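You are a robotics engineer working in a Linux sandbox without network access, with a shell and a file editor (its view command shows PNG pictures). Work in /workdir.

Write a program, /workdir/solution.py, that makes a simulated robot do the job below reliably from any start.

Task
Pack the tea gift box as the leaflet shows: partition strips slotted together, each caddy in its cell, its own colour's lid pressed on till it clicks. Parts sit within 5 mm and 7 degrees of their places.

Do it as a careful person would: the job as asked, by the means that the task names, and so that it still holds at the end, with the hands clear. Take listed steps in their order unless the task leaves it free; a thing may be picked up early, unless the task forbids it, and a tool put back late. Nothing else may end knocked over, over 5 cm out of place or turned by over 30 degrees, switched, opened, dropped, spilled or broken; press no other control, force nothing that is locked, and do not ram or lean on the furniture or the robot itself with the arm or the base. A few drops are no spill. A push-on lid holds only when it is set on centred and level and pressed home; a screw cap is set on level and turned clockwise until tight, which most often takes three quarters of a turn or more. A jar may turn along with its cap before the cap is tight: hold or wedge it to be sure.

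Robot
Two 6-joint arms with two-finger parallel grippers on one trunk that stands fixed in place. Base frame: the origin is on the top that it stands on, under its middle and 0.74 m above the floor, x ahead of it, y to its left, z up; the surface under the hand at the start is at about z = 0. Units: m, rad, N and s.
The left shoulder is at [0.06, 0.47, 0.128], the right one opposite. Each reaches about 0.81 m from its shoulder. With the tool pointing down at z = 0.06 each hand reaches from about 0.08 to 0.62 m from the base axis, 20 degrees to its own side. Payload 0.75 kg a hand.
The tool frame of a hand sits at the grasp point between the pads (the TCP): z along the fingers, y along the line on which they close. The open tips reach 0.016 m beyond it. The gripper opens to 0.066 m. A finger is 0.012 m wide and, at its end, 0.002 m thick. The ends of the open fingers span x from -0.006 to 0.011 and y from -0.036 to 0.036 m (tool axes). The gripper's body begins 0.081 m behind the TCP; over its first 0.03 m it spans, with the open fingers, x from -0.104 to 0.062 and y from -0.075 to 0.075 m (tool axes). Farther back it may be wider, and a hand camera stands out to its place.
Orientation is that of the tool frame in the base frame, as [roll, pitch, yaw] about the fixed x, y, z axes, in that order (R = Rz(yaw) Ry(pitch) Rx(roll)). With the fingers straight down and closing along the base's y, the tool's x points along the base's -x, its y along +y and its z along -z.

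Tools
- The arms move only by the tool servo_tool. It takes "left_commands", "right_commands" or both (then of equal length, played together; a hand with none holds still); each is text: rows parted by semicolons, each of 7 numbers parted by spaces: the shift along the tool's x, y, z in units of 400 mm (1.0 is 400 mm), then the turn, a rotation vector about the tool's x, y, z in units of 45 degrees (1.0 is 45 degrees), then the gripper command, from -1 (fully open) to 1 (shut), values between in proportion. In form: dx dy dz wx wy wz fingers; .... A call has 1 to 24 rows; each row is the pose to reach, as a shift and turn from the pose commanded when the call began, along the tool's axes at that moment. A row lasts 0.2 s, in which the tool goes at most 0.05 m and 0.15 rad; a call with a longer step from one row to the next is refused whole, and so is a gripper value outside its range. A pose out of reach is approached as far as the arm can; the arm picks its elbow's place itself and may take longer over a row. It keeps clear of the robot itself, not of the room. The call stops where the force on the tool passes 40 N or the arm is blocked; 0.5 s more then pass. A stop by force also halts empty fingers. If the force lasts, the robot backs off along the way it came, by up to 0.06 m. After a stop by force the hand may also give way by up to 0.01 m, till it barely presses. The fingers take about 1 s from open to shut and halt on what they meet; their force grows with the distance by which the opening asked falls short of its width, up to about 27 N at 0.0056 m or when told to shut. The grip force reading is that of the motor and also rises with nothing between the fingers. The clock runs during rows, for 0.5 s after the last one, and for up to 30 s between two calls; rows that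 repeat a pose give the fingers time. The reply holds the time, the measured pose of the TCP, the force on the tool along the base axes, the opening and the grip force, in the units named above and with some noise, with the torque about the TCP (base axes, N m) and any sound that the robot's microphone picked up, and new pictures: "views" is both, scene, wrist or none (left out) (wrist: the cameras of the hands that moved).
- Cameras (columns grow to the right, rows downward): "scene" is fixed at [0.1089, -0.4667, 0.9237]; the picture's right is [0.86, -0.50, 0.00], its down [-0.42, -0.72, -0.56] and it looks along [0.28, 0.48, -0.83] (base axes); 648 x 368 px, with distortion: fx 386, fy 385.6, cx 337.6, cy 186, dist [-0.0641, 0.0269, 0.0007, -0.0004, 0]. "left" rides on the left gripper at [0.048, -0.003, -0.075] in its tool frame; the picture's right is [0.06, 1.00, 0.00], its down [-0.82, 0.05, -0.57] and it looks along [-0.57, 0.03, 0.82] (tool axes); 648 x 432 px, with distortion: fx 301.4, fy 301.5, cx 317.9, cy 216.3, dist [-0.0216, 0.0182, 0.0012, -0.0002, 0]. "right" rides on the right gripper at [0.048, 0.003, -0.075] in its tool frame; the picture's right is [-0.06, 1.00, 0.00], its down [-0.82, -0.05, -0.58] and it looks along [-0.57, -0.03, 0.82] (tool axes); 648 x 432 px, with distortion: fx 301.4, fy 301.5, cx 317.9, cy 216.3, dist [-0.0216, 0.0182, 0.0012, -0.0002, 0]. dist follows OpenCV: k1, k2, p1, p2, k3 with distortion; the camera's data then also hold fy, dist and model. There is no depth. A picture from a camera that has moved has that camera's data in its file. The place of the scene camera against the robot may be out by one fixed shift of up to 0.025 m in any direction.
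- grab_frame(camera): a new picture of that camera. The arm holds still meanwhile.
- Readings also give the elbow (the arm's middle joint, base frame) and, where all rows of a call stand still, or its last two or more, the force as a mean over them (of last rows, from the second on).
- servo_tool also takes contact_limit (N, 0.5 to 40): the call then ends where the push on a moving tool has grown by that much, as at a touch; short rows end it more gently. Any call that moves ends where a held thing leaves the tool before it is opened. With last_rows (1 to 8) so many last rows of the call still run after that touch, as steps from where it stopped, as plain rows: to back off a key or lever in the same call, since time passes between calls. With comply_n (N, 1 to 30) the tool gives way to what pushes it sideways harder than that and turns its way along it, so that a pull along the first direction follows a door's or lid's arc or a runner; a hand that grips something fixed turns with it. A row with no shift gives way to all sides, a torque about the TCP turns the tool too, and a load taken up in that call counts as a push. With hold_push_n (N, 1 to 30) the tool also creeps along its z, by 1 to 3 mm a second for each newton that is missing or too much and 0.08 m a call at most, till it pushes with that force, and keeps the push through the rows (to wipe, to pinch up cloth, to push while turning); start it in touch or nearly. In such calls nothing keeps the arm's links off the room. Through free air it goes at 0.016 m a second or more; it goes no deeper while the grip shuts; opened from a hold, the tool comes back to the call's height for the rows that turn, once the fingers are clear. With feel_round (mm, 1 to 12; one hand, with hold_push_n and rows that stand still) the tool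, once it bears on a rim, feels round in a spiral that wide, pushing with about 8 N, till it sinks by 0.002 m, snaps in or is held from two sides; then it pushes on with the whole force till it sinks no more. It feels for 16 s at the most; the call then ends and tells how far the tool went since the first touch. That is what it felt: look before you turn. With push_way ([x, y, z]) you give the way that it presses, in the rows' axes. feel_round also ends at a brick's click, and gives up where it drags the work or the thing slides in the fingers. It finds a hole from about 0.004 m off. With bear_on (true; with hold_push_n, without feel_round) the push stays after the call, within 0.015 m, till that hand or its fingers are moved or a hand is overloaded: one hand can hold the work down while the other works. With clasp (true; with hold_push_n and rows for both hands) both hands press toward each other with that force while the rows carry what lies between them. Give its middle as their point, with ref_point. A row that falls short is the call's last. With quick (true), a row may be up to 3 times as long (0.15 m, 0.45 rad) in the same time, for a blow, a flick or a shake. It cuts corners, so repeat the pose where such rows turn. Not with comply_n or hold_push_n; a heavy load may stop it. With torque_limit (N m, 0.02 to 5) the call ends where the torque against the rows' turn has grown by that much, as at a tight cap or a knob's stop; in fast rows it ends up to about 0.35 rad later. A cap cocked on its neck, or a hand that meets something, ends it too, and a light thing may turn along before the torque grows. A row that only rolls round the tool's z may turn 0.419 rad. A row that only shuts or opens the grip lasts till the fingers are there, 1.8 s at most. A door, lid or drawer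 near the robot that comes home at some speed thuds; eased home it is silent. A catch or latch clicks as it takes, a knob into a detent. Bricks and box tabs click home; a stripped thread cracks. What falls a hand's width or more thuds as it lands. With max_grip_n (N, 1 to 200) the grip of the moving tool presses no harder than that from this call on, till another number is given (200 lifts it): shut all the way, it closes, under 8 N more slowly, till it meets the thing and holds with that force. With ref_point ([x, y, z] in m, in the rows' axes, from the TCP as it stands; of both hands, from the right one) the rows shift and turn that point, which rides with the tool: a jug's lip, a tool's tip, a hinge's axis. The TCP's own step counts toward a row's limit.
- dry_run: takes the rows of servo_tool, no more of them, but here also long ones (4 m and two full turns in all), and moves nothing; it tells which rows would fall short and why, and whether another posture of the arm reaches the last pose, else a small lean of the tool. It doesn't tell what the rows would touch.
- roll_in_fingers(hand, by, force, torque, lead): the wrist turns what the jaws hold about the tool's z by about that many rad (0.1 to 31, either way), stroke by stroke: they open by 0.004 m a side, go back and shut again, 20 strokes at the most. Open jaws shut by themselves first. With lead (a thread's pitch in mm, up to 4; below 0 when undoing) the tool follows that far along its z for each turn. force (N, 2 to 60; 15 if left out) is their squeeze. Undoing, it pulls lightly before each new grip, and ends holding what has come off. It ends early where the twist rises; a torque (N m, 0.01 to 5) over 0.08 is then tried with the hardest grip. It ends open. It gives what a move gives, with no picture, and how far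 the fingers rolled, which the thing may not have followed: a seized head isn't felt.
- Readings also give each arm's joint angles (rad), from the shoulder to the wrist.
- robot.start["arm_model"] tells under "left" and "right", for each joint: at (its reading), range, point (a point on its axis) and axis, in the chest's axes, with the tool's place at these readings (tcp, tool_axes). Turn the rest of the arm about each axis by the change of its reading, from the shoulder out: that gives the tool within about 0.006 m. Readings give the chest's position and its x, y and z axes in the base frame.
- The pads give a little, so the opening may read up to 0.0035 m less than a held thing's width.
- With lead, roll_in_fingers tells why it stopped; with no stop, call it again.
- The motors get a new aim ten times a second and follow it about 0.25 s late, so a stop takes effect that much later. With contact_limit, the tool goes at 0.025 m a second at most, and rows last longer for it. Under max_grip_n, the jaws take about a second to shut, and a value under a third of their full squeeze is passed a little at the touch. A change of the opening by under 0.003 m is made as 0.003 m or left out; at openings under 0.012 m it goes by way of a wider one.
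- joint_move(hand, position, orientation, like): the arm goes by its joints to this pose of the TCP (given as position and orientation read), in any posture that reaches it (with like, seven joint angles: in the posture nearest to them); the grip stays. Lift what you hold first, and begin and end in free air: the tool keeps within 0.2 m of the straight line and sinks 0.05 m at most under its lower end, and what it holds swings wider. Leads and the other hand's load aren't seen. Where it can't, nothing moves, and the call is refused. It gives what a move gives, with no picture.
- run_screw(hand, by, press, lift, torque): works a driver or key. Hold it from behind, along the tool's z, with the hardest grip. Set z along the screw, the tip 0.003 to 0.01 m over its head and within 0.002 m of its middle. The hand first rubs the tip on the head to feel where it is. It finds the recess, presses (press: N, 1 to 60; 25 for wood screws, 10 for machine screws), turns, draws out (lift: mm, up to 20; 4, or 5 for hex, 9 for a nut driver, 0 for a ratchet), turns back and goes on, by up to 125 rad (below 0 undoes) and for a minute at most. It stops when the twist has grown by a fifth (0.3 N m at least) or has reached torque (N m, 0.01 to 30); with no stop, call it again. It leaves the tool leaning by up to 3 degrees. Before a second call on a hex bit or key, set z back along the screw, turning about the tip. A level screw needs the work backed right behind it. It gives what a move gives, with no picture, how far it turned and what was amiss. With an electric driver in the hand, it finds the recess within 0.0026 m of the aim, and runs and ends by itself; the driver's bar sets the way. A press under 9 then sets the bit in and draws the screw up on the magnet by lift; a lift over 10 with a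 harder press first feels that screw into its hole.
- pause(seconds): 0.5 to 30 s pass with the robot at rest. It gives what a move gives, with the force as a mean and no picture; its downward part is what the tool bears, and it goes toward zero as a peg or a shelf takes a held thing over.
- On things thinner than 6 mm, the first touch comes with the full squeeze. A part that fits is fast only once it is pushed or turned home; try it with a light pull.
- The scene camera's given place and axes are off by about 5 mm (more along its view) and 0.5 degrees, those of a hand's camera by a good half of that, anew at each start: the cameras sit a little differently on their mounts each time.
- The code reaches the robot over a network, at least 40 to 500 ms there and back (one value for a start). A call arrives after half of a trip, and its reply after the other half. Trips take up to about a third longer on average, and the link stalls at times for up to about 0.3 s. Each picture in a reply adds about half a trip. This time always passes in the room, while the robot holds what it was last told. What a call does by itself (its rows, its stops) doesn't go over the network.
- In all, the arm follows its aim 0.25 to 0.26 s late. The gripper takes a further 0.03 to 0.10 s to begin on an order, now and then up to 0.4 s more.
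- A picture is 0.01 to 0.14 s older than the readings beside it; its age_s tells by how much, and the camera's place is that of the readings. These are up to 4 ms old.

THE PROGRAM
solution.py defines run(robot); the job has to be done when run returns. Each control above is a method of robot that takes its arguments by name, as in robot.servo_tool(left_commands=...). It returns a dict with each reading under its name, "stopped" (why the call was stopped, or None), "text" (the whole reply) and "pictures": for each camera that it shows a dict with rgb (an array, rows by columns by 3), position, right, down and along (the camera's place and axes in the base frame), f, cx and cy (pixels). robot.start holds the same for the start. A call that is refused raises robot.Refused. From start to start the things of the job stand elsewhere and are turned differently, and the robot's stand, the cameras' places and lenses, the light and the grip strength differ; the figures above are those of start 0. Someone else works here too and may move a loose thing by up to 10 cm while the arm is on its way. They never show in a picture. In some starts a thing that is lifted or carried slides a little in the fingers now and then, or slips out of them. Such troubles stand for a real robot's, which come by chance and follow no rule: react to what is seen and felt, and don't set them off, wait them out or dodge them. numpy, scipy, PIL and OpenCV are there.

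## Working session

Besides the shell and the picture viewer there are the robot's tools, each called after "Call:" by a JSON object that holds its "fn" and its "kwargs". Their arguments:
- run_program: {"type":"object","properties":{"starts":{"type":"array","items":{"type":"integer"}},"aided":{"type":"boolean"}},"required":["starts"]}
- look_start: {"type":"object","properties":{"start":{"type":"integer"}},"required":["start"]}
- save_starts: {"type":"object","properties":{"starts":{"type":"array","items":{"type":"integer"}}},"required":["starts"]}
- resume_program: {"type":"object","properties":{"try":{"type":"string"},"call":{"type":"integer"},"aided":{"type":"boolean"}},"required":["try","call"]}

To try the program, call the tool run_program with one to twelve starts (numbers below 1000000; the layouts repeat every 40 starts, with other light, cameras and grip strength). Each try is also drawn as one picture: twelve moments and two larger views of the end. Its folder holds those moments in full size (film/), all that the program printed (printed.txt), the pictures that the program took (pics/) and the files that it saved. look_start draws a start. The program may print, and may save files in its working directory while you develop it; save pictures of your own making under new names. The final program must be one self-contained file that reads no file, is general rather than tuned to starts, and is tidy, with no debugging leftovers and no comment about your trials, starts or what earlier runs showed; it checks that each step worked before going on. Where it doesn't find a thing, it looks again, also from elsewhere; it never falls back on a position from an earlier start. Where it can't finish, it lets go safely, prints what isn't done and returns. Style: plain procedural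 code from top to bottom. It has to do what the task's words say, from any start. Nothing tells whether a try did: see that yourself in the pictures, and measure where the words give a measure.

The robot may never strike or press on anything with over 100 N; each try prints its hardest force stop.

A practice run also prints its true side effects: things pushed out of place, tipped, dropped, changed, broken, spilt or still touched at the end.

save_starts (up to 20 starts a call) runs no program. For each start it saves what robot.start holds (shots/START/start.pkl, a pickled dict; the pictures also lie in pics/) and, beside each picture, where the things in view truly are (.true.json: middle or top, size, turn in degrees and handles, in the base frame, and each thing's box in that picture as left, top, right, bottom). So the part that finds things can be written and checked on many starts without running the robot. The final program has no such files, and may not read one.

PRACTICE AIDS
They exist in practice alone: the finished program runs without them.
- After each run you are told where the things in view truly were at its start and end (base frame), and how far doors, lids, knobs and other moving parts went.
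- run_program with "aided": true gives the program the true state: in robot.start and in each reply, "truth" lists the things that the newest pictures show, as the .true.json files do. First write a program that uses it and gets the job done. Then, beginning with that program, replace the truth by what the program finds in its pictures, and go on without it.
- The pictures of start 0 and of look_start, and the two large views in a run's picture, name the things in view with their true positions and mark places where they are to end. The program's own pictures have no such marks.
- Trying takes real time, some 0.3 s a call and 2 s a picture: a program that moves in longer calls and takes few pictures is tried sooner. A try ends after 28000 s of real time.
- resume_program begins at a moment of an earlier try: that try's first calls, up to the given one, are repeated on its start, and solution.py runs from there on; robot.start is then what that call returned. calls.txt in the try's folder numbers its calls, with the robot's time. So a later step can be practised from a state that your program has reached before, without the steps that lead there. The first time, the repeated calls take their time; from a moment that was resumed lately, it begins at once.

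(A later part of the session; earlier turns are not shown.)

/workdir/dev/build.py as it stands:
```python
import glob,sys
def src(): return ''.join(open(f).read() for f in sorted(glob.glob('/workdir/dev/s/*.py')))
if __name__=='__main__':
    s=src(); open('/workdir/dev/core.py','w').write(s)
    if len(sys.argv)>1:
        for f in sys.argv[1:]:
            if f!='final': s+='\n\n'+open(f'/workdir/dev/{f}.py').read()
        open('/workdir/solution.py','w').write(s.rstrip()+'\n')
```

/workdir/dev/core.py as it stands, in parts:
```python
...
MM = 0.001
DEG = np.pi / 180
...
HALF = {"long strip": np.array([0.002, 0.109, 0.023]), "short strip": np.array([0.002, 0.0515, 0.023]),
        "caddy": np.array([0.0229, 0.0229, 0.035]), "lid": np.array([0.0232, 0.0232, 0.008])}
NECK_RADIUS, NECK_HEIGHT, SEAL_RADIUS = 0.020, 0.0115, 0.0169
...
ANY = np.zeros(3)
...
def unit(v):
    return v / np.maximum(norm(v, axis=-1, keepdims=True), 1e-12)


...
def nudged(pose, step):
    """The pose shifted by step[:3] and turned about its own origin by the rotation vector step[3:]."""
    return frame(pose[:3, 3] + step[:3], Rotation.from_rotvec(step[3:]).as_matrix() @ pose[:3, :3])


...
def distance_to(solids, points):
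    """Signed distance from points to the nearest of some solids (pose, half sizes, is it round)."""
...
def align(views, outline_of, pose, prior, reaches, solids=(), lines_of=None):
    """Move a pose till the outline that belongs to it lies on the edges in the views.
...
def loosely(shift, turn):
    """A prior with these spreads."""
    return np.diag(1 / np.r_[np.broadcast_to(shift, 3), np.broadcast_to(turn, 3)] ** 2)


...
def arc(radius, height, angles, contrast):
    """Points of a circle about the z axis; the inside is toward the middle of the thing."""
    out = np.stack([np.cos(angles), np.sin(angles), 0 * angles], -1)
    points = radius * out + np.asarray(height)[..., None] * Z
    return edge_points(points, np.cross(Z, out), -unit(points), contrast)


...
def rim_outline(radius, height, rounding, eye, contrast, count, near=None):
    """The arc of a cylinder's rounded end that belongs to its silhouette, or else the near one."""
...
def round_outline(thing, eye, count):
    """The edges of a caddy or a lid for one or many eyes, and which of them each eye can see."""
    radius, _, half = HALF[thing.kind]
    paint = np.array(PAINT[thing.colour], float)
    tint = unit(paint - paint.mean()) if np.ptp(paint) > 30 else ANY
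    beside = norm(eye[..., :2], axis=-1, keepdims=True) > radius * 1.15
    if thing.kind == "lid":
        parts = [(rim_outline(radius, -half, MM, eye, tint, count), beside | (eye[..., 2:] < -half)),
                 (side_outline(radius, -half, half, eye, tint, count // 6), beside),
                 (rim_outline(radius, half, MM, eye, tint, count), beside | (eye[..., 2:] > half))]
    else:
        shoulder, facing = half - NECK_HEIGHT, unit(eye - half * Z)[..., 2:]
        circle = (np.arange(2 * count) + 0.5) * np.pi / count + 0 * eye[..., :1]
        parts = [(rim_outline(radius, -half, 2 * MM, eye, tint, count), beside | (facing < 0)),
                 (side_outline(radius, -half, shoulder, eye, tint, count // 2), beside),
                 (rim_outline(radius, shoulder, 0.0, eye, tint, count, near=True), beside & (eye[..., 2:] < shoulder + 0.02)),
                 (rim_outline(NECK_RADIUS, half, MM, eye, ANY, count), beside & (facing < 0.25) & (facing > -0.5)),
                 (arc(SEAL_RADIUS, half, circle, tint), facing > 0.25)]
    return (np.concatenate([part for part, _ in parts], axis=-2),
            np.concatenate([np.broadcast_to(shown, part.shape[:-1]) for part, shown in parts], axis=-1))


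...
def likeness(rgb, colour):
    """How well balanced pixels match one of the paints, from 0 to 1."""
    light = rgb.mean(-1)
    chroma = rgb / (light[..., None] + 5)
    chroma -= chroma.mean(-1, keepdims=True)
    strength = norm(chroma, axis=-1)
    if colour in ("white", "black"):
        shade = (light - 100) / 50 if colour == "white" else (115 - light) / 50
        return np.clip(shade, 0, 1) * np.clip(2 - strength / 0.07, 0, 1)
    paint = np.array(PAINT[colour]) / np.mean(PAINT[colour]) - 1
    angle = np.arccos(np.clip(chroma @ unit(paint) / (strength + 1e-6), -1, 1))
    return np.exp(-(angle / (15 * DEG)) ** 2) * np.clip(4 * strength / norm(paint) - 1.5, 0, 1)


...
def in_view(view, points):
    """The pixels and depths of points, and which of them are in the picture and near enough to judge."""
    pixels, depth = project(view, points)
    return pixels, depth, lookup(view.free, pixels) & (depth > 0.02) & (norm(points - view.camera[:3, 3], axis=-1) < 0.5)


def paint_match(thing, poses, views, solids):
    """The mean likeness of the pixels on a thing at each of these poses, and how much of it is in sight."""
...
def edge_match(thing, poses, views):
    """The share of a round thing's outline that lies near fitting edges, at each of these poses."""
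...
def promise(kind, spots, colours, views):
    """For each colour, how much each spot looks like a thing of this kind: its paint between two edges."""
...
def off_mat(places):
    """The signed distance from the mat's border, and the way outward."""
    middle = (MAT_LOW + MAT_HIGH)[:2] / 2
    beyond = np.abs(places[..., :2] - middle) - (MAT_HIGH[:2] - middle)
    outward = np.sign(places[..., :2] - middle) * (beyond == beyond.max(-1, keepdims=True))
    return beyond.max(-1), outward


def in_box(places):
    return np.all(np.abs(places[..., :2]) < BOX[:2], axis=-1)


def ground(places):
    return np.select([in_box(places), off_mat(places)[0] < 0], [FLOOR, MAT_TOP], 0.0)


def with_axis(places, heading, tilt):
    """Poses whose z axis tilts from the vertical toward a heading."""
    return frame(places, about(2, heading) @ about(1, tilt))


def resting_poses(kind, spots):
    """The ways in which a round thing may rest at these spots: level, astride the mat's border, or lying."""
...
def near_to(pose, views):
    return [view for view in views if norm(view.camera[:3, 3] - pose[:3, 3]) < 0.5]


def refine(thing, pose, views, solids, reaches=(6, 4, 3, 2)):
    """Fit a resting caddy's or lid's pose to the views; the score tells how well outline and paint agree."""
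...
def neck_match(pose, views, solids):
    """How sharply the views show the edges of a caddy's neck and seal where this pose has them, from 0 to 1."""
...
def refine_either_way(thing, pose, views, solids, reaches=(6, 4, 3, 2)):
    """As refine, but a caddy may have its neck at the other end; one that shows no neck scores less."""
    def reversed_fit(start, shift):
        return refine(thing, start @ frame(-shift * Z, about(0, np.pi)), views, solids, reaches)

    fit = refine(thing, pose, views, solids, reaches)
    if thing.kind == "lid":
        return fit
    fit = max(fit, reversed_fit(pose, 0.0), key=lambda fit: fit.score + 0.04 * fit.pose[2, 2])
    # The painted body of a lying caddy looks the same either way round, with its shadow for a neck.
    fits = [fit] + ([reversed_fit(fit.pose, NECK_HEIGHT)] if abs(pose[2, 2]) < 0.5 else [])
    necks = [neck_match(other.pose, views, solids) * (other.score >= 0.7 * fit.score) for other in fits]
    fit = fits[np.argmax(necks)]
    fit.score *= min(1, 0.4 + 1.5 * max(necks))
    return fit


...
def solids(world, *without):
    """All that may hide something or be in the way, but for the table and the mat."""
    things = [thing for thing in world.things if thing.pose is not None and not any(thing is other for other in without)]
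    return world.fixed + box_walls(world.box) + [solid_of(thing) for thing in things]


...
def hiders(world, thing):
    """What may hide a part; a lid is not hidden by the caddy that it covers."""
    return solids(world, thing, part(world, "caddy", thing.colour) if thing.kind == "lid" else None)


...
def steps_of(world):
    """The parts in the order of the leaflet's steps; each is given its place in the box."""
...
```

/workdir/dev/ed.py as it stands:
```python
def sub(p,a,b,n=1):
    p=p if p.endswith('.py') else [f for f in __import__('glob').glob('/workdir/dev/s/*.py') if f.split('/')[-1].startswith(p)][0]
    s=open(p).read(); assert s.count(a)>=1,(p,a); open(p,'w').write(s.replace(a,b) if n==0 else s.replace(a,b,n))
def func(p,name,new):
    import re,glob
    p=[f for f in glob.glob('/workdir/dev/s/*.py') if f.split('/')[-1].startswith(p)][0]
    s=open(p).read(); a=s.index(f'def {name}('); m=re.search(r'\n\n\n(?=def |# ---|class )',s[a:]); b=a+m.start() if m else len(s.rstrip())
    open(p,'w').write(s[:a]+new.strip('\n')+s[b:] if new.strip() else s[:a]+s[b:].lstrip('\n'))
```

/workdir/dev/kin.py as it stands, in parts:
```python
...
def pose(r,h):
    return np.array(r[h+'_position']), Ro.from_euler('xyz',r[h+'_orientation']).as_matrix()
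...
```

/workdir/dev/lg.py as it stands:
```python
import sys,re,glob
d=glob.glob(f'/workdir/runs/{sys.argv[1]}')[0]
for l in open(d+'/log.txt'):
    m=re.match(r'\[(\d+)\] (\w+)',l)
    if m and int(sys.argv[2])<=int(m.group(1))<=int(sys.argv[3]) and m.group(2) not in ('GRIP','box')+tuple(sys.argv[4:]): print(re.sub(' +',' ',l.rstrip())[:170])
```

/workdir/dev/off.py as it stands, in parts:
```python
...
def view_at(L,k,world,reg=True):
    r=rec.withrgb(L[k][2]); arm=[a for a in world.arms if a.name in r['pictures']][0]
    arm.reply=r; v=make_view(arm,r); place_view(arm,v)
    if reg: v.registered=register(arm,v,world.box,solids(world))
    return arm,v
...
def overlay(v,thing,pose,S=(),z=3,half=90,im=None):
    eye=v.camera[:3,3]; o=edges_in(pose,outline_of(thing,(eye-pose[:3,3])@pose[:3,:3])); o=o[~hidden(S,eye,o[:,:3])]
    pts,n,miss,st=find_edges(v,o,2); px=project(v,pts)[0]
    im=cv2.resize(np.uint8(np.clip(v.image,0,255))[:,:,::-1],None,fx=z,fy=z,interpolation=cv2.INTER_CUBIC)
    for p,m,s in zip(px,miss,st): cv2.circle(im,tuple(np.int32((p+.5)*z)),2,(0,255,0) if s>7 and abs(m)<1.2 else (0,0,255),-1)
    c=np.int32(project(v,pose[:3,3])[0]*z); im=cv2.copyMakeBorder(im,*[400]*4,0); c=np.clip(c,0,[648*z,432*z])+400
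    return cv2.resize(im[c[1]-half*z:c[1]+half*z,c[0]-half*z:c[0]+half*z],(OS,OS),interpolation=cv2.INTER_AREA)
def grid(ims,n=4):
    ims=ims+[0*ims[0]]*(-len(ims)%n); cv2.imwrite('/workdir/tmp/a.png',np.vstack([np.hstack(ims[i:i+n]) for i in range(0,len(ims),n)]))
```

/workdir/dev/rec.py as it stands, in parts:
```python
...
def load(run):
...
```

View /workdir/runs/026_start17/film.png

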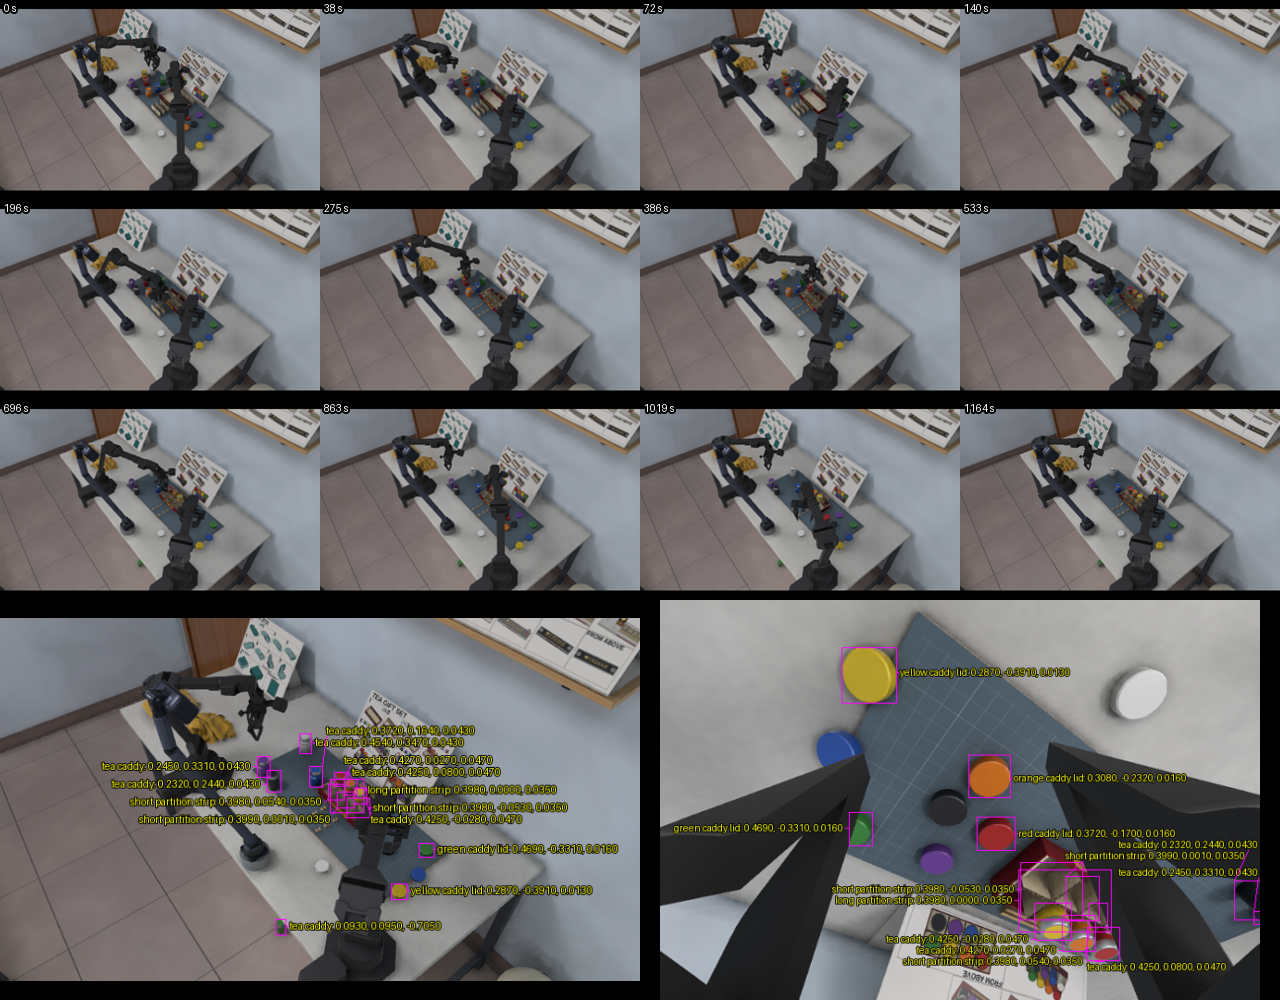

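```bash
cd /workdir/dev; cat > t_slip.py <<'E'
import glob,re,numpy as np
for d in sorted(glob.glob('/workdir/runs/02[0-9]_start*')):
    try: T=open(d+'/log.txt').read().split('\n')
    except: continue
    for i,l in enumerate(T):
        if 'slipped' in l:
            p=[x for x in T[:i] if ' plan ' in x][-1]; n=[x for x in T[i:] if ' plan ' in x][:1]; s=[x for x in T[:i] if 'STOP' in x][-1:]
            f=[x for x in T[i:i+60] if ' search ' in x and 'array' in x][:1]
            print(d[-11:],p.split('plan')[1].split(')')[0],re.findall(r'row \d+',s[0]) if s else '', '->',re.findall(r'array\((.*?)\)',f[0])[:2] if f else n[0].split('plan')[1].split(')')[0] if n else None)
E
python t_slip.py | tr -s ' '; python lg.py 026_start24 540 570 hover put down| cut -c1-150; python lg.py 026_start23 30 62 hover put sight| cut -c1-250
```

```text
/020_start0 caddy green right True (-100,101,76 h60 l10 r0 ['row 7'] -> ['[-145.9, 83. , 30.8]', '[-1. , -0.3, -0. ]']
022_start14 caddy orange left True (-119,202,75 h-60 l10 r0 ['row 5'] -> ['[-123.7, 201. , 42.8]', '[-0., 0., 1.]']
/022_start6 caddy blue right True (-22,153,76 h60 l28 r-0 ['row 9'] -> ['[-63.5, 204.1, 30.6]', '[-0.6, 0.8, 0. ]']
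/022_start9 caddy purple left False (-100,378,35 h90 l-40 r-0 ['row 6'] -> ['[-89.2, 354.7, 30.8]', '[-0., 1., 0.]']
024_start12 caddy white left (53,198,75 h-30 l-0 r0 ['row 7'] -> ['[ 35.7, 165. , 30.6]', '[-0.1, -1. , 0. ]']
024_start12 caddy purple left (-158,337,76 h-30 l10 r0 ['row 8'] -> ['[-178.6, 162.4, 29.8]', '[-0.7, -0.7, 0. ]']
/024_start4 caddy white left (53,198,75 h-30 l-0 r0 ['row 11'] -> ['[-90.3, 55.3, 31.1]', '[-0.5, 0.8, -0. ]']
/024_start4 caddy white left (-97,90,75 h-0 l-0 r-0 ['row 6'] -> ['[-103.5, 82.7, 42.9]', '[-0., 0., 1.]']
/025_start4 caddy white left (-87,363,36 h45 l-40 r0 ['row 6'] -> ['[-104.7, 359. , 30.1]', '[0.7, 0.7, 0. ]']
026_start17 caddy red left (-54,281,75 h-15 l0 r0 ['row 6'] -> ['[-28.5, 273.5, 30.9]', '[0.1, 1. , 0. ]']
026_start17 caddy green right (-150,100,76 h60 l20 r-0 ['row 7'] -> None
026_start20 caddy yellow left (24,355,77 h-30 l20 r0 ['row 6'] -> ['[ 80. , 447.9, 23.2]', '[-0.4, 0.9, 0. ]']
026_start20 caddy black right (-100,100,76 h75 l20 r0 ['row 9'] -> ['[-156.8, 113.7, 30.2]', '[-1. , 0.2, 0. ]']
026_start25 caddy yellow right (-99,102,76 h60 l10 r-0 ['row 9'] -> ['[-156.6, 110.2, 30.8]', '[-1. , 0.2, 0. ]']
026_start25 caddy black left (-153,256,75 h-60 l-0 r-0 ['row 6'] -> ['[-161. , 261.9, 42.9]', '[ 0., -0., 1.]']
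[540] grip 93 0.301 0.398 [ 0.4 -0.2 0.1 0.1 0.3 0. ] [ 1.2 -0.1 -1. -0.1 6.6 0. ]
[545] plan caddy black right (-100,100,76 h75 l20 r0) (-23,-80,81 h46 l20 r-0)
[547] neck 0.206 1
[547] sight True [ 0. -0.2 0.4] 96 0.271 0.203 [-6.4 1.4 0. -0.1 -0. 0. ]
[548] neck 0.182 1
[548] sight True [-0.1 0.1 0.6] 81 0 0 [-0.6 2.2 -0.1 0.1 -0.1 0.1]
[548] TROUBLE it is not where it was
[555] search [('caddy', 'black', (0.6903466594838873, array([-107.8, 114.5, 42.7]), array([-0., 0., 1.])))]
[555] plan caddy black right (-108,115,76 h30 l20 r-0) (-23,-80,81 h46 l20 r-0)
[557] neck 0.587 1
[557] sight True [ 0.1 -0.1 0.4] 96 0.812 0.703 [-0.1 0. -0.3 0.2 -0.1 0.1]
[558] neck 0.581 1
[558] sight True [0.1 0.2 0.5] 79 0.759 0.638 [-0. 0. -0. 0. 0. 0.]
[568] width 0.0445 33.1
[32] calibrated right 13
[32] leaflet 0.829 redorayelgrewhiblupurbla -0.00075
[32] long strip 0.701 [-0. -0.2 -0.1 -0.1 -0.3 -0. ]
[32] short strip 0.733 [-0.1 0.2 0.1 -0. 0. -0. ]
[32] short strip 0.704 [-0.1 0.2 -0.2 0. -0.3 0.1]
[32] short strip 0.761 [-0.1 0.3 -0. 0. -0.1 0.1]
[32] found [('cred', 0.72), ('corange', 0.88), ('cyellow', 0.79), ('cgreen', 0.57), ('cwhite', 0.87), ('cblue', 0.64), ('cpurple', 0.59), ('cblack', None), ('lred', 0.9),
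[32] STEP 0 long strip card t 89.3 cpu 22.5
[36] search [('caddy', 'black', None)]
[40] search [('caddy', 'black', None)]
[45] search [('caddy', 'black', None)]
[50] search [('caddy', 'black', None)]
[54] search [('caddy', 'black', None)]
[59] search [('caddy', 'black', None)]
[59] TROUBLE the black caddy was not found
```

```bash
cd /workdir/dev; cat > t_blk.py <<'E'
from off import *
import off; off.OS=320
ims=[]
for run,c in (('026_start23',(0.196,0.293,0.039)),('024_start10',(0.192,0.294,0.035))):
    d='/workdir/runs/'+run
    w,n=pickle.load(open(d+'/w00.pkl','rb')); L=rec.load(d)
    V=[view_at(L,k,w)[1] for k in range(1,n+1) if L[k][2].get('pictures')]
    T=L[0][2]['truth']; o=np.array([t for t in T if 'long' in t['name']][0]['centre'])-[0.097,0,0.031]
    t=w.things[11]; p=np.array(c)-o; pose=with_axis(p,np.pi,14*DEG if c[2]>.036 else 0)
    f=refine(t,pose,V,solids(w,t)); print(f.pose[:3,3]/MM,p/MM,f.pose[:3,2],f.share,f.score,f.count,neck_match(f.pose,V,solids(w,t)),paint_match(t,f.pose[None],V,solids(w,t)))
    vs=sorted([v for v in V if in_view(v,p)[2]],key=lambda v:norm(v.camera[:3,3]-p))[:5]
    ims+=[overlay(v,t,f.pose,solids(w,t),half=55) for v in vs]
grid(ims,5)
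E
python t_blk.py; python lg.py 026_start24 528 540 hover put down| cut -c1-150; python lg.py 026_start15 489 500 hover put down| cut -c1-150
```

```text
[-203.49  343.35   38.63] [-204.  343.   39.] [-0.24 -0.01  0.97] 0.7472324723247232 0.45427056079830175 542 0.9108470315199632 (array([0.33]), array([5.5]))
[-208.46  294.17   34.43] [-208.  294.   35.] [0.01 0.   1.  ] 0.7784679089026915 0.5054998453562249 483 0.8760251566943 (array([0.36]), array([5.]))
[529] neck 0.645 0.988
[529] sight True [ 0.1 0. -0.1] 96 0.917 0.793 [ 2.9 -0.9 -3. -1.1 -3.6 0. ]
[530] neck 0.336 0.98
[530] sight True [-0.1 0.2 -0. ] 96 0.583 0.505 [ 1.4 -0.2 0. -0.5 -2.5 0.1]
[537] width 0.0445 32.5
[540] grip 93 0.301 0.398 [ 0.4 -0.2 0.1 0.1 0.3 0. ] [ 1.2 -0.1 -1. -0.1 6.6 0. ]
[490] neck 0.617 1
[490] sight True [-0. -0. 0.] 67 0.731 0.598 [-1.7 -0.2 -0.1 -0. -0. -0. ]
[490] STEP 15 caddy black t 990 cpu 50.8
[490] plan caddy black left (-137,408,72 h-90 l12 r-0) (-98,97,75 h-60 l-0 r0)
[492] neck 0.659 0.943
[492] sight True [ 0. -0.1 0.2] 96 0.948 0.82 [-2.4 -3.9 -1.2 -7.1 4.1 -2.2]
[492] TROUBLE something has been moved
[492] plan caddy black left (-136,413,69 h73 l-9 r-1) (-99,98,76 h-60 l10 r-0)
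[494] neck 0.6 0.98
[494] sight True [ 0.3 -0. 0.5] 96 0.833 0.721 [ 2.7 4.7 0.6 7.4 -4.1 2.2]
[494] TROUBLE something has been moved
[494] plan caddy black left (-134,409,71 h-45 l8 r-8) (-98,97,75 h-60 l-0 r0)
[495] neck 0.769 0.961
[495] sight True [-0.1 -0.1 0.3] 96 0.823 0.712 [ 3.3 -2.5 -1.6 -3.8 -5. 2.6]
[496] neck 0.661 0.96
[496] sight True [ 0. -0.1 0.5] 96 0.74 0.64 [ 0.3 -0.5 -0.4 -0.1 -0.1 0.1]
```

View /workdir/tmp/a.png

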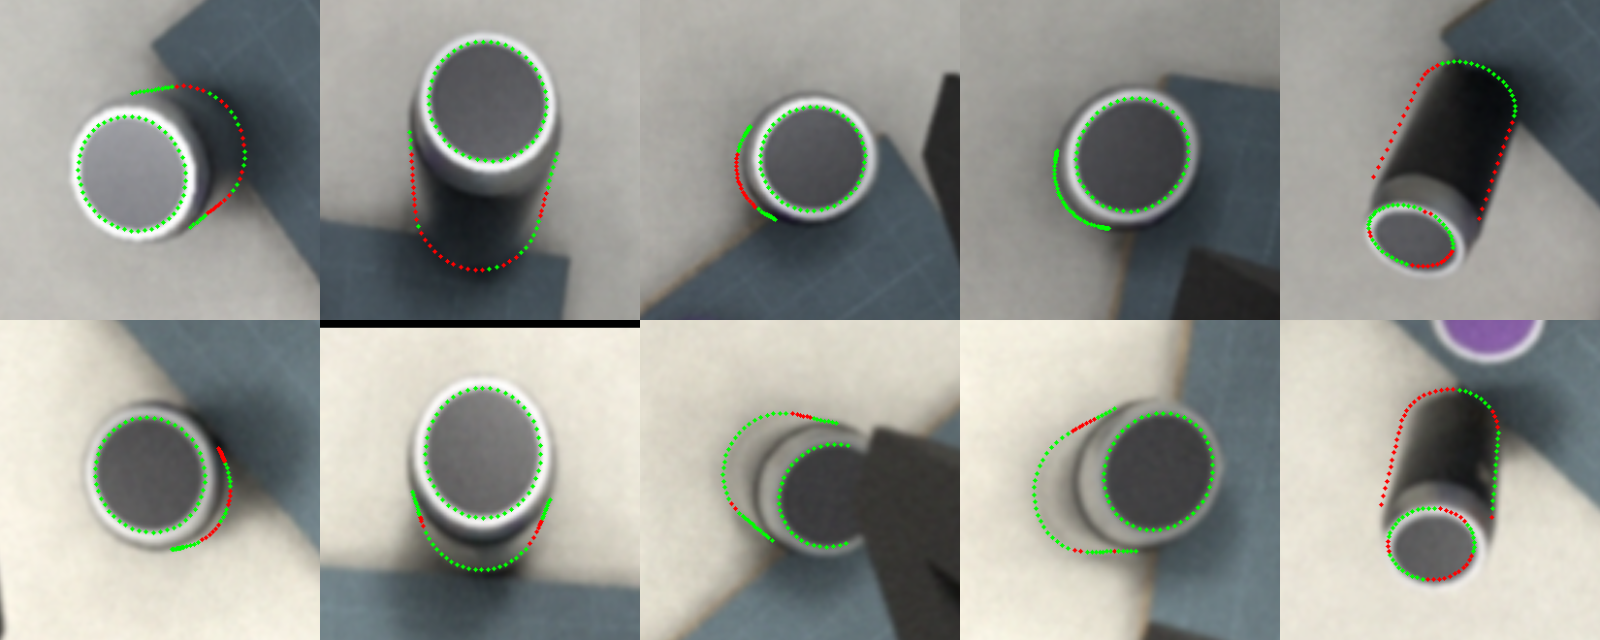

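```bash
cd /workdir/dev; cat > t_blk2.py <<'E'
from off import *
for run,c in (('026_start23',(0.196,0.293,0.039)),('024_start10',(0.192,0.294,0.035)),('026_start26',(0.197,0.31,0.039)),('026_start15',(0.263,0.355,0.038))):
    d='/workdir/runs/'+run
    w,n=pickle.load(open(d+'/w00.pkl','rb')); L=rec.load(d)
    V=[view_at(L,k,w)[1] for k in range(1,n+1) if L[k][2].get('pictures')]
    T=L[0][2]['truth']; o=np.array([t for t in T if 'long' in t['name']][0]['centre'])-[0.097,0,0.031]
    t=w.things[11]; p=np.array(c)-o
    for x in w.things[4:]: x.pose=None
    S=solids(w)
    x, y = np.meshgrid(np.arange(-0.40, 0.27, 0.004), np.arange(-0.52, 0.52, 0.004))
    spots = np.stack([x, y, 0 * x], -1).reshape(-1, 3)
    spots = spots[distance_to(S, spots + 0.02 * Z) > 0.015]
    sc=promise('caddy',spots,['black'],V)[0]; o=np.argsort(-sc); near=norm(spots[o,:2]-p[:2],axis=1)<.004
    print(run,'rank',np.where(near)[0],sc[o][near],sc[o][[0,120,600,2000]])
    poses=resting_poses('caddy',spots[o[:3000]]); e=edge_match(t,poses,V); pm=paint_match(t,poses,V,[])[0]; s=e*(.3+pm); k=np.argsort(-s)
    nr=norm(poses[k,:3,3]-p,axis=1)<.006
    print('  ',np.where(nr)[0][:3],e[k][nr][:3],pm[k][nr][:3],'best',e[k][:1],pm[k][:1],poses[k[0],:3,3])
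E
python t_blk2.py
```

```text
026_start23 rank [ 93 110] [0.35 0.31] [0.96 0.3  0.09 0.03]
   [0 1 3] [0.89 0.86 0.83] [0.35 0.34 0.34] best [0.89] [0.35] [-0.2   0.34  0.04]
024_start10 rank [64 70] [0.52 0.48] [0.92 0.37 0.1  0.03]
   [0 1 2] [0.93 0.92 0.91] [0.4  0.39 0.37] best [0.93] [0.4] [-0.21  0.3   0.04]
026_start26 rank [ 99 137] [0.33 0.25] [0.86 0.28 0.09 0.03]
   [0 1 2] [0.88 0.88 0.9 ] [0.33 0.32 0.31] best [0.88] [0.33] [-0.2   0.36  0.04]
026_start15 rank [ 45  77 132] [0.68 0.56 0.41] [0.97 0.44 0.13 0.04]
   [0 2 3] [0.93 0.89 0.8 ] [0.6  0.54 0.61] best [0.93] [0.6] [-0.14  0.4   0.04]
```

```bash
cd /workdir/dev; cat > t_blk3.py <<'E'
from off import *
import off; off.OS=400
ims=[]
for run,ks in (('026_start24',(529,530,540,547)),('026_start15',(492,494,495,496))):
    d='/workdir/runs/'+run
    w,n=pickle.load(open(d+'/w15.pkl','rb')); L=rec.load(d); t=w.things[11]
    T=L[0][2]['truth']; o=np.array([t for t in T if 'long' in t['name']][0]['centre'])-[0.097,0,0.031]
    print(t.pose[:3,3]/MM,t.pose[:3,2])
    for k in ks:
        arm,v=view_at(L,k,w)
        tt=[x for x in L[k][2]['truth'] if x['name']=='tea caddy' and x['centre'][1]-o[1]>.09]
        f=refine(t,t.pose,[v],hiders(w,t),(14,9,6,4,3,2)); print(k,f.pose[:3,3]/MM,f.pose[:3,2],round(f.share,2),[((np.array(x['centre'])-o)/MM,x.get('tilt')) for x in tt])
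        if k not in(540,547): t.pose=f.pose; ims.append(overlay(v,t,f.pose,hiders(w,t),half=130))
        else: ims.append(cv2.resize(np.uint8(v.image[:432,108:540,::-1]),(400,400)))
grid(ims,4)
E
python t_blk3.py
```

```text
[-173.86  306.42   43.51] [-0.09  0.03  1.  ]
529 [-170.99  305.49   40.46] [-0.15  0.04  0.99] 0.92 [(array([-177.,  307.,   43.]), 0)]
530 [-169.59  305.24   40.49] [-0.19  0.05  0.98] 0.58 [(array([-177.,  307.,   43.]), 0)]
540 [-169.59  305.24   40.49] [-0.19  0.05  0.98] 0.0 [(array([-103.,  106.,   60.]), 12)]
547 [-175.82  303.67   40.47] [-0.21  0.06  0.98] 0.14 [(array([-108.,  115.,   43.]), 0)]
[-137.14  404.61   39.65] [0.01 0.2  0.98]
492 [-139.56  400.76   38.41] [0.08 0.32 0.94] 0.95 [(array([-137.,  405.,   38.]), 12)]
494 [-136.82  405.42   38.99] [0.   0.2  0.98] 0.83 [(array([-137.,  405.,   38.]), 12)]
495 [-133.51  402.89   37.38] [-0.09  0.26  0.96] 0.82 [(array([-137.,  405.,   38.]), 12)]
496 [-133.2   402.41   37.03] [-0.09  0.26  0.96] 0.74 [(array([-137.,  405.,   38.]), 12)]
```

View /workdir/tmp/a.png

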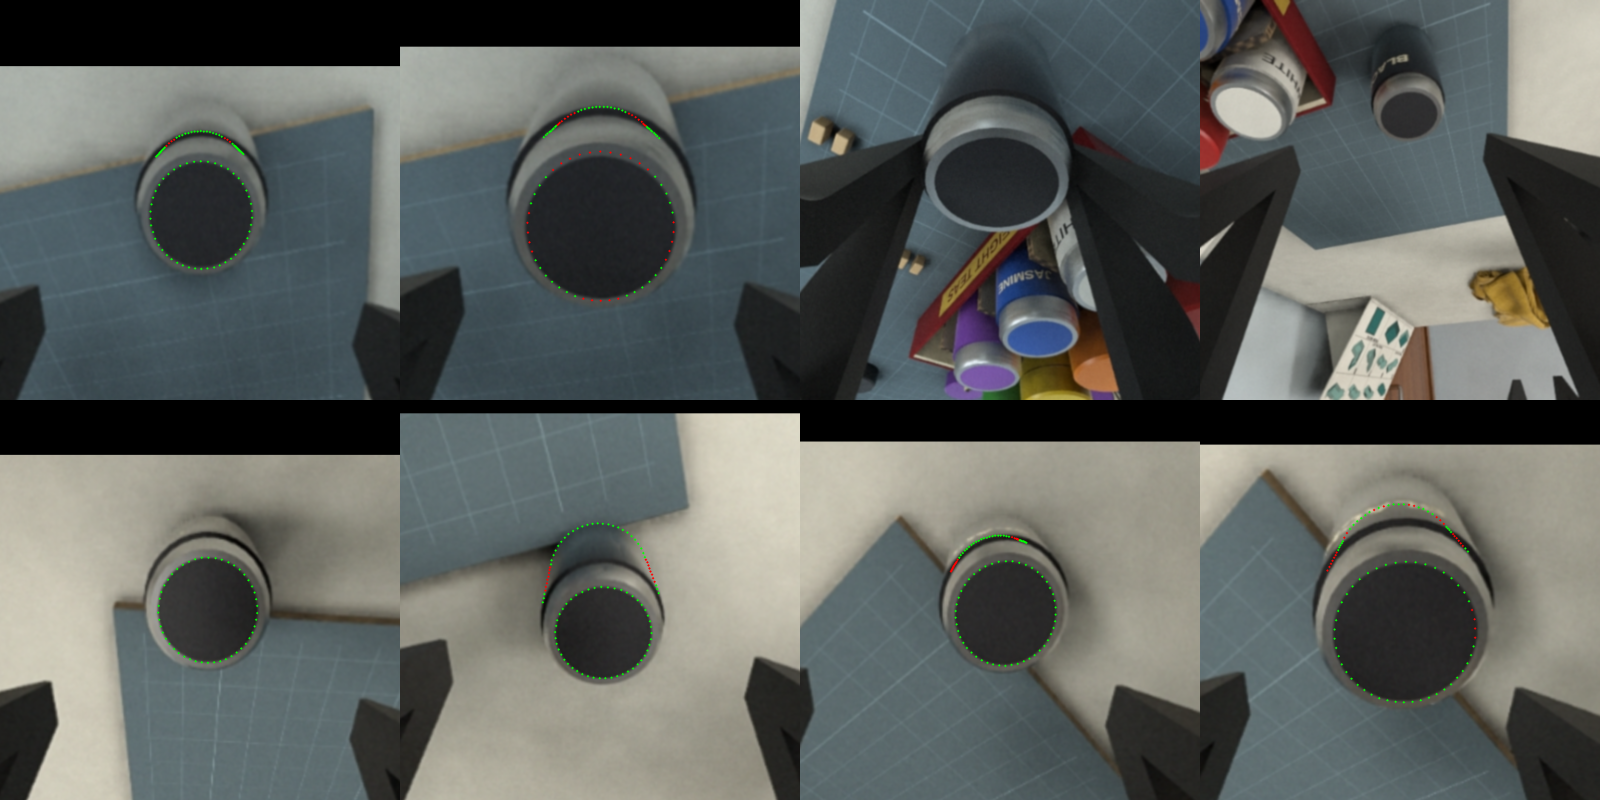

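```bash
cd /workdir/dev; cp core.py core_old.py; cat > e2.py <<'E'
from ed import *
sub('60','''        circle = (np.arange(2 * count) + 0.5) * np.pi / count + 0 * eye[..., :1]
''','''        circle = (np.arange(2 * count) + 0.5) * np.pi / count + 0 * eye[..., :1]
''')
sub('60','''                 (arc(SEAL_RADIUS, half, circle, tint), facing > 0.25)]''','''                 (rim_outline(NECK_RADIUS, shoulder, 0.0, eye, ANY, count, near=True), beside & (facing > 0.5)),
                 (arc(SEAL_RADIUS, half, circle, tint), facing > 0.25)]''')
func('60','refine','''def levelled(thing, pose):
    """The nearest pose in which a round thing stands or lies level; outside the box it rests on the ground."""
    radius, _, half = HALF[thing.kind]
    standing, axis, place = abs(pose[2, 2]) > 0.7, pose[:3, 2], pose[:3, 3]
    sink = 0.0 if in_box(place) else ground(place) + (half if standing else radius) - place[2]
    return nudged(pose, np.r_[sink * Z, np.cross(axis, unit(axis * (Z if standing else X + Y)))])


def refine(thing, pose, views, solids, reaches=(6, 4, 3, 2)):
    """Fit a resting caddy's or lid's pose to the views; the score tells how well outline and paint agree."""
    views, astride = near_to(pose, views), -0.002 < off_mat(pose[:3, 3])[0] < 0.038
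    prior = loosely([0.01, 0.01, 0.003 if astride else 0.0005], [0.12 if astride else 0.01] * 2 + [0.2])
    fit = align(views, partial(outline_of, thing), pose if astride else levelled(thing, pose), prior, reaches, solids)
    paint = paint_match(thing, fit.pose[None], views, solids)[0][0]
    fit.score = fit.share * fit.count / (fit.count + 15) * min(1, 0.2 + 1.3 * paint)
    return fit
''')
sub('60','fit.score *= min(1, 0.4 + 1.5 * max(necks))','fit.score *= np.interp(max(necks), [0, 0.4, 1], [0.4, 1, 1.4])')
sub('60','(115 - light) / 50','(135 - light) / 65')
E
python e2.py; python build.py; cat > t_sg.py <<'E'
# single-view sights of caddies and lids against truth: old and new
from off import *
import core_old,re
core_old.note=lambda *a:None
rng=np.random.default_rng(0); R={}
for d in sorted(glob.glob('/workdir/runs/026_start*'))[int(sys.argv[1])::2]:
    if d.endswith('17'): continue
    L=rec.load(d); log=open(d+'/log.txt').read().split('\n')
    T=L[0][2]['truth']; o=np.array([t for t in T if 'long' in t['name']][0]['centre'])-[0.097,0,0.031]
    w=None
    for l in log:
        m=re.match(r'\[(\d+)\] (\w+) ?(.*)',l)
        if not m: continue
        k,word,rest=int(m[1]),m[2],m[3]
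        if word=='STEP': w,_=pickle.load(open(d+f'/w{int(rest.split()[0]):02d}.pkl','rb')); t=steps_of(w)[int(rest.split()[0])]; first=True; cur=[t.pose,t.pose]
        if word=='GRIP': first=False
        if word=='neck' and first and t.kind=='caddy' and t.pose is not None:
            tt=[x for x in L[k][2]['truth'] if x['name']=='tea caddy' and norm(np.array(x['centre'])-o-t.pose[:3,3])<.012]
            if not tt: continue
            arm,v=view_at(L,k,w); e=[]
            for i,mod in enumerate((core_old,core)):
                f=mod.refine(t,cur[i],[v],hiders(w,t),(14,9,6,4,3,2)); cur[i]=f.pose
                e+=[norm(f.pose[:3,3]-np.array(tt[0]['centre'])+o)/MM,abs(np.degrees(np.arccos(min(1,f.pose[2,2])))-tt[0].get('tilt',0)),f.share]
            R.setdefault(t.colour,[]).append(e)
            if max(e[0],e[3])>2.5 or max(e[1],e[4])>4: print(d[-7:],k,t.colour,tt[0].get('tilt'),np.array(e))
for c in R: print(c,len(R[c]),np.mean(R[c],0))
E
(python t_sg.py 0 > /workdir/tmp/l1.txt &  python t_sg.py 1 > /workdir/tmp/l2.txt; wait); cat /workdir/tmp/l1.txt /workdir/tmp/l2.txt
```

```text
start16 539 black 0 [6.54 9.97 0.93 0.26 0.17 0.55]
start16 540 black 0 [ 7.22 10.    0.64  0.4   0.02  0.72]
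start16 541 black 0 [7.28 9.79 0.49 0.35 0.02 0.68]
start21 499 black 0 [2.79 4.63 0.79 0.73 0.32 0.66]
start21 500 black 0 [6.81 9.5  0.74 0.78 0.3  0.75]
start21 503 black 0 [ 8.24 14.27  0.83  0.65  0.32  0.76]
start21 504 black 0 [ 8.49 13.06  0.65  0.54  0.1   0.83]
start23 201 orange 0 [0.34 0.35 0.92 2.54 1.78 0.79]
start23 539 black 13 [4.44 6.29 0.79 3.35 4.93 0.7 ]
start23 540 black 13 [5.74 7.2  0.7  2.91 6.4  0.63]
red 12 [0.48 0.43 0.98 0.43 0.23 0.87]
orange 12 [0.52 0.23 0.94 0.72 0.51 0.77]
yellow 12 [0.72 0.33 0.92 0.69 0.26 0.79]
green 12 [0.67 0.16 0.84 0.8  0.26 0.71]
white 12 [0.57 0.26 1.   0.51 0.24 0.82]
blue 12 [0.33 0.22 0.96 0.31 0.22 0.81]
purple 11 [0.63 0.18 0.9  0.51 0.15 0.78]
black 15 [4.15 5.75 0.77 0.9  0.92 0.71]
start15 156 orange 0 [0.77 0.41 0.92 2.76 1.96 0.82]
start15 492 black 12 [4.98 7.44 0.95 0.74 0.1  0.71]
start15 495 black 12 [4.12 4.06 0.83 0.98 0.35 0.7 ]
start15 496 black 12 [4.69 4.17 0.74 1.14 0.43 0.75]
start22 416 white 14 [1.95 0.85 1.   2.51 3.89 0.68]
start22 417 white 14 [6.22 3.74 0.69 5.34 4.22 0.64]
start24 529 black 0 [6.69 8.99 0.92 0.24 0.05 0.62]
start24 530 black 0 [ 8.01 11.57  0.58  0.28  0.08  0.7 ]
start26 450 black 14 [3.34 5.15 0.73 3.74 5.3  0.62]
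start26 451 black 14 [6.16 7.77 0.71 3.15 5.34 0.66]
red 10 [0.53 0.2  0.98 0.4  0.19 0.82]
orange 10 [0.97 0.26 0.89 1.38 0.73 0.71]
yellow 10 [0.56 0.43 0.94 0.59 0.34 0.79]
green 10 [0.51 0.27 0.9  0.61 0.32 0.73]
white 10 [1.14 0.67 0.95 1.06 1.   0.81]
blue 10 [0.36 0.2  0.89 0.49 0.22 0.73]
purple 10 [0.45 0.4  0.91 0.47 0.26 0.8 ]
black 12 [3.68 4.46 0.79 1.2  1.11 0.7 ]
```

```bash
cd /workdir/dev; ls; wc -l s/*.py; cat build.py; cat x_dev.py; cat ed.py
```

```text
__pycache__
ba.py
build.py
cam.py
cfg.json
core.py
core_old.py
e1.py
e2.py
ed.py
errm.py
fin.py
fing.py
fing2.py
kin.py
lg.py
mont.py
mosaic.py
mv.py
off.py
pics.py
plot.py
rec.py
s
s_v17
st.py
summ.py
t_blk.py
t_blk2.py
t_blk3.py
t_body.py
t_cal.py
t_cov.py
t_dim.py
t_dir.py
t_f.py
t_h.py
t_hold.py
t_jump.py
t_lag.py
t_lag2.py
t_leaf.py
t_load.py
t_loc.py
t_ly.py
t_n.py
t_neck0.py
t_neck1.py
t_neck2.py
t_neck3.py
t_neck4.py
t_neck5.py
t_plan.py
t_pr.py
t_q.py
t_q2.py
t_search.py
t_sg.py
t_shape.py
t_sim.py
t_slip.py
t_stiff.py
t_tr.py
viz.py
x_desc.py
x_dev.py
x_dry.py
x_fing.py
x_move.py
x_press.py
x_ramp.py
x_survey.py
   89 s/10_head.py
  113 s/20_geom.py
  150 s/30_edges.py
  186 s/40_calib.py
  151 s/50_move.py
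  337 s/60_things.py
  188 s/70_plan.py
  386 s/80_work.py
   59 s/90_main.py
 1659 total
import glob,sys
def src(): return ''.join(open(f).read() for f in sorted(glob.glob('/workdir/dev/s/*.py')))
if __name__=='__main__':
    s=src(); open('/workdir/dev/core.py','w').write(s)
    if len(sys.argv)>1:
        for f in sys.argv[1:]:
            if f!='final': s+='\n\n'+open(f'/workdir/dev/{f}.py').read()
        open('/workdir/solution.py','w').write(s.rstrip()+'\n')
import sys, pickle, json, os, time as _t
sys.path.insert(0,'/workdir/dev'); import rec
np.set_printoptions(linewidth=200,suppress=True,precision=1)
LOG=[None,None]
def note(*a):
    if LOG[0] is None: LOG[0]=open('log.txt','w')
    print(f"[{LOG[1].n if LOG[1] else 0}]",*[f"{x:.3g}" if isinstance(x,float) else x for x in a],file=LOG[0],flush=True)
def describe(p):
    h,pi,r=Rotation.from_matrix(p[:3,:3]@np.diag([-1.,1,-1])).as_euler('ZYX',degrees=True)
    return f"({p[0,3]*1e3:.0f},{p[1,3]*1e3:.0f},{p[2,3]*1e3:.0f} h{h:.0f} l{-pi:.0f} r{r:.0f})"
def save_world(world,k,n):
    arms=world.arms; keep=[(a.robot,a.reply) for a in arms]
    for a in arms: a.robot=None; a.reply={x:y for x,y in a.reply.items() if x!='pictures'}
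    pickle.dump((world,n),open(f'w{k:02d}.pkl','wb'))
    for a,(r,p) in zip(arms,keep): a.robot=r; a.reply=p
def run(robot):
    try: run_(robot)
    except Exception as e:
        import traceback; note('CRASH',repr(e)); traceback.print_exc(file=LOG[0]); LOG[0].flush()
def run_(robot):
    cfg=json.load(open('/workdir/dev/cfg.json'))
    robot=rec.Rec(robot); LOG[1]=robot
    if robot.start['time']>0:
        world,robot.n=pickle.load(open(cfg['resume'],'rb'))
        for a in world.arms: a.robot=robot
        first=int(cfg['resume'][-6:-4])
    else:
        world=make_world(robot); survey(world); first=0
        if cfg.get('flip'):
            keep=[t for t in world.things[4:12] if abs(t.pose[2,2])<.5][:1]
            for t in keep: t.pose=t.pose@frame(-NECK_HEIGHT*Z,about(0,np.pi))
            cfg['skip']=[k for k,t in enumerate(steps_of(world)) if k>3 and t is not keep[0]]
    for k,thing in enumerate(steps_of(world)):
        if k<first or k in cfg.get('skip',[]): continue
        save_world(world,k,robot.n)
        if k>=cfg.get('last',99): break
        note('STEP',k,thing.kind,thing.colour,'t',max(a.reply['time'] for a in world.arms),'cpu',_t.process_time())
        bring(world,thing)
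        if not thing.done: note('CRASH','not done'); withdraw(world); return
    save_world(world,20,robot.n); note('DONE','t',max(a.reply['time'] for a in world.arms),'cpu',_t.process_time())
    withdraw(world)
def sub(p,a,b,n=1):
    p=p if p.endswith('.py') else [f for f in __import__('glob').glob('/workdir/dev/s/*.py') if f.split('/')[-1].startswith(p)][0]
    s=open(p).read(); assert s.count(a)>=1,(p,a); open(p,'w').write(s.replace(a,b) if n==0 else s.replace(a,b,n))
def func(p,name,new):
    import re,glob
    p=[f for f in glob.glob('/workdir/dev/s/*.py') if f.split('/')[-1].startswith(p)][0]
    s=open(p).read(); a=s.index(f'def {name}('); m=re.search(r'\n\n\n(?=def |# ---|class )',s[a:]); b=a+m.start() if m else len(s.rstrip())
    open(p,'w').write(s[:a]+new.strip('\n')+s[b:] if new.strip() else s[:a]+s[b:].lstrip('\n'))
```

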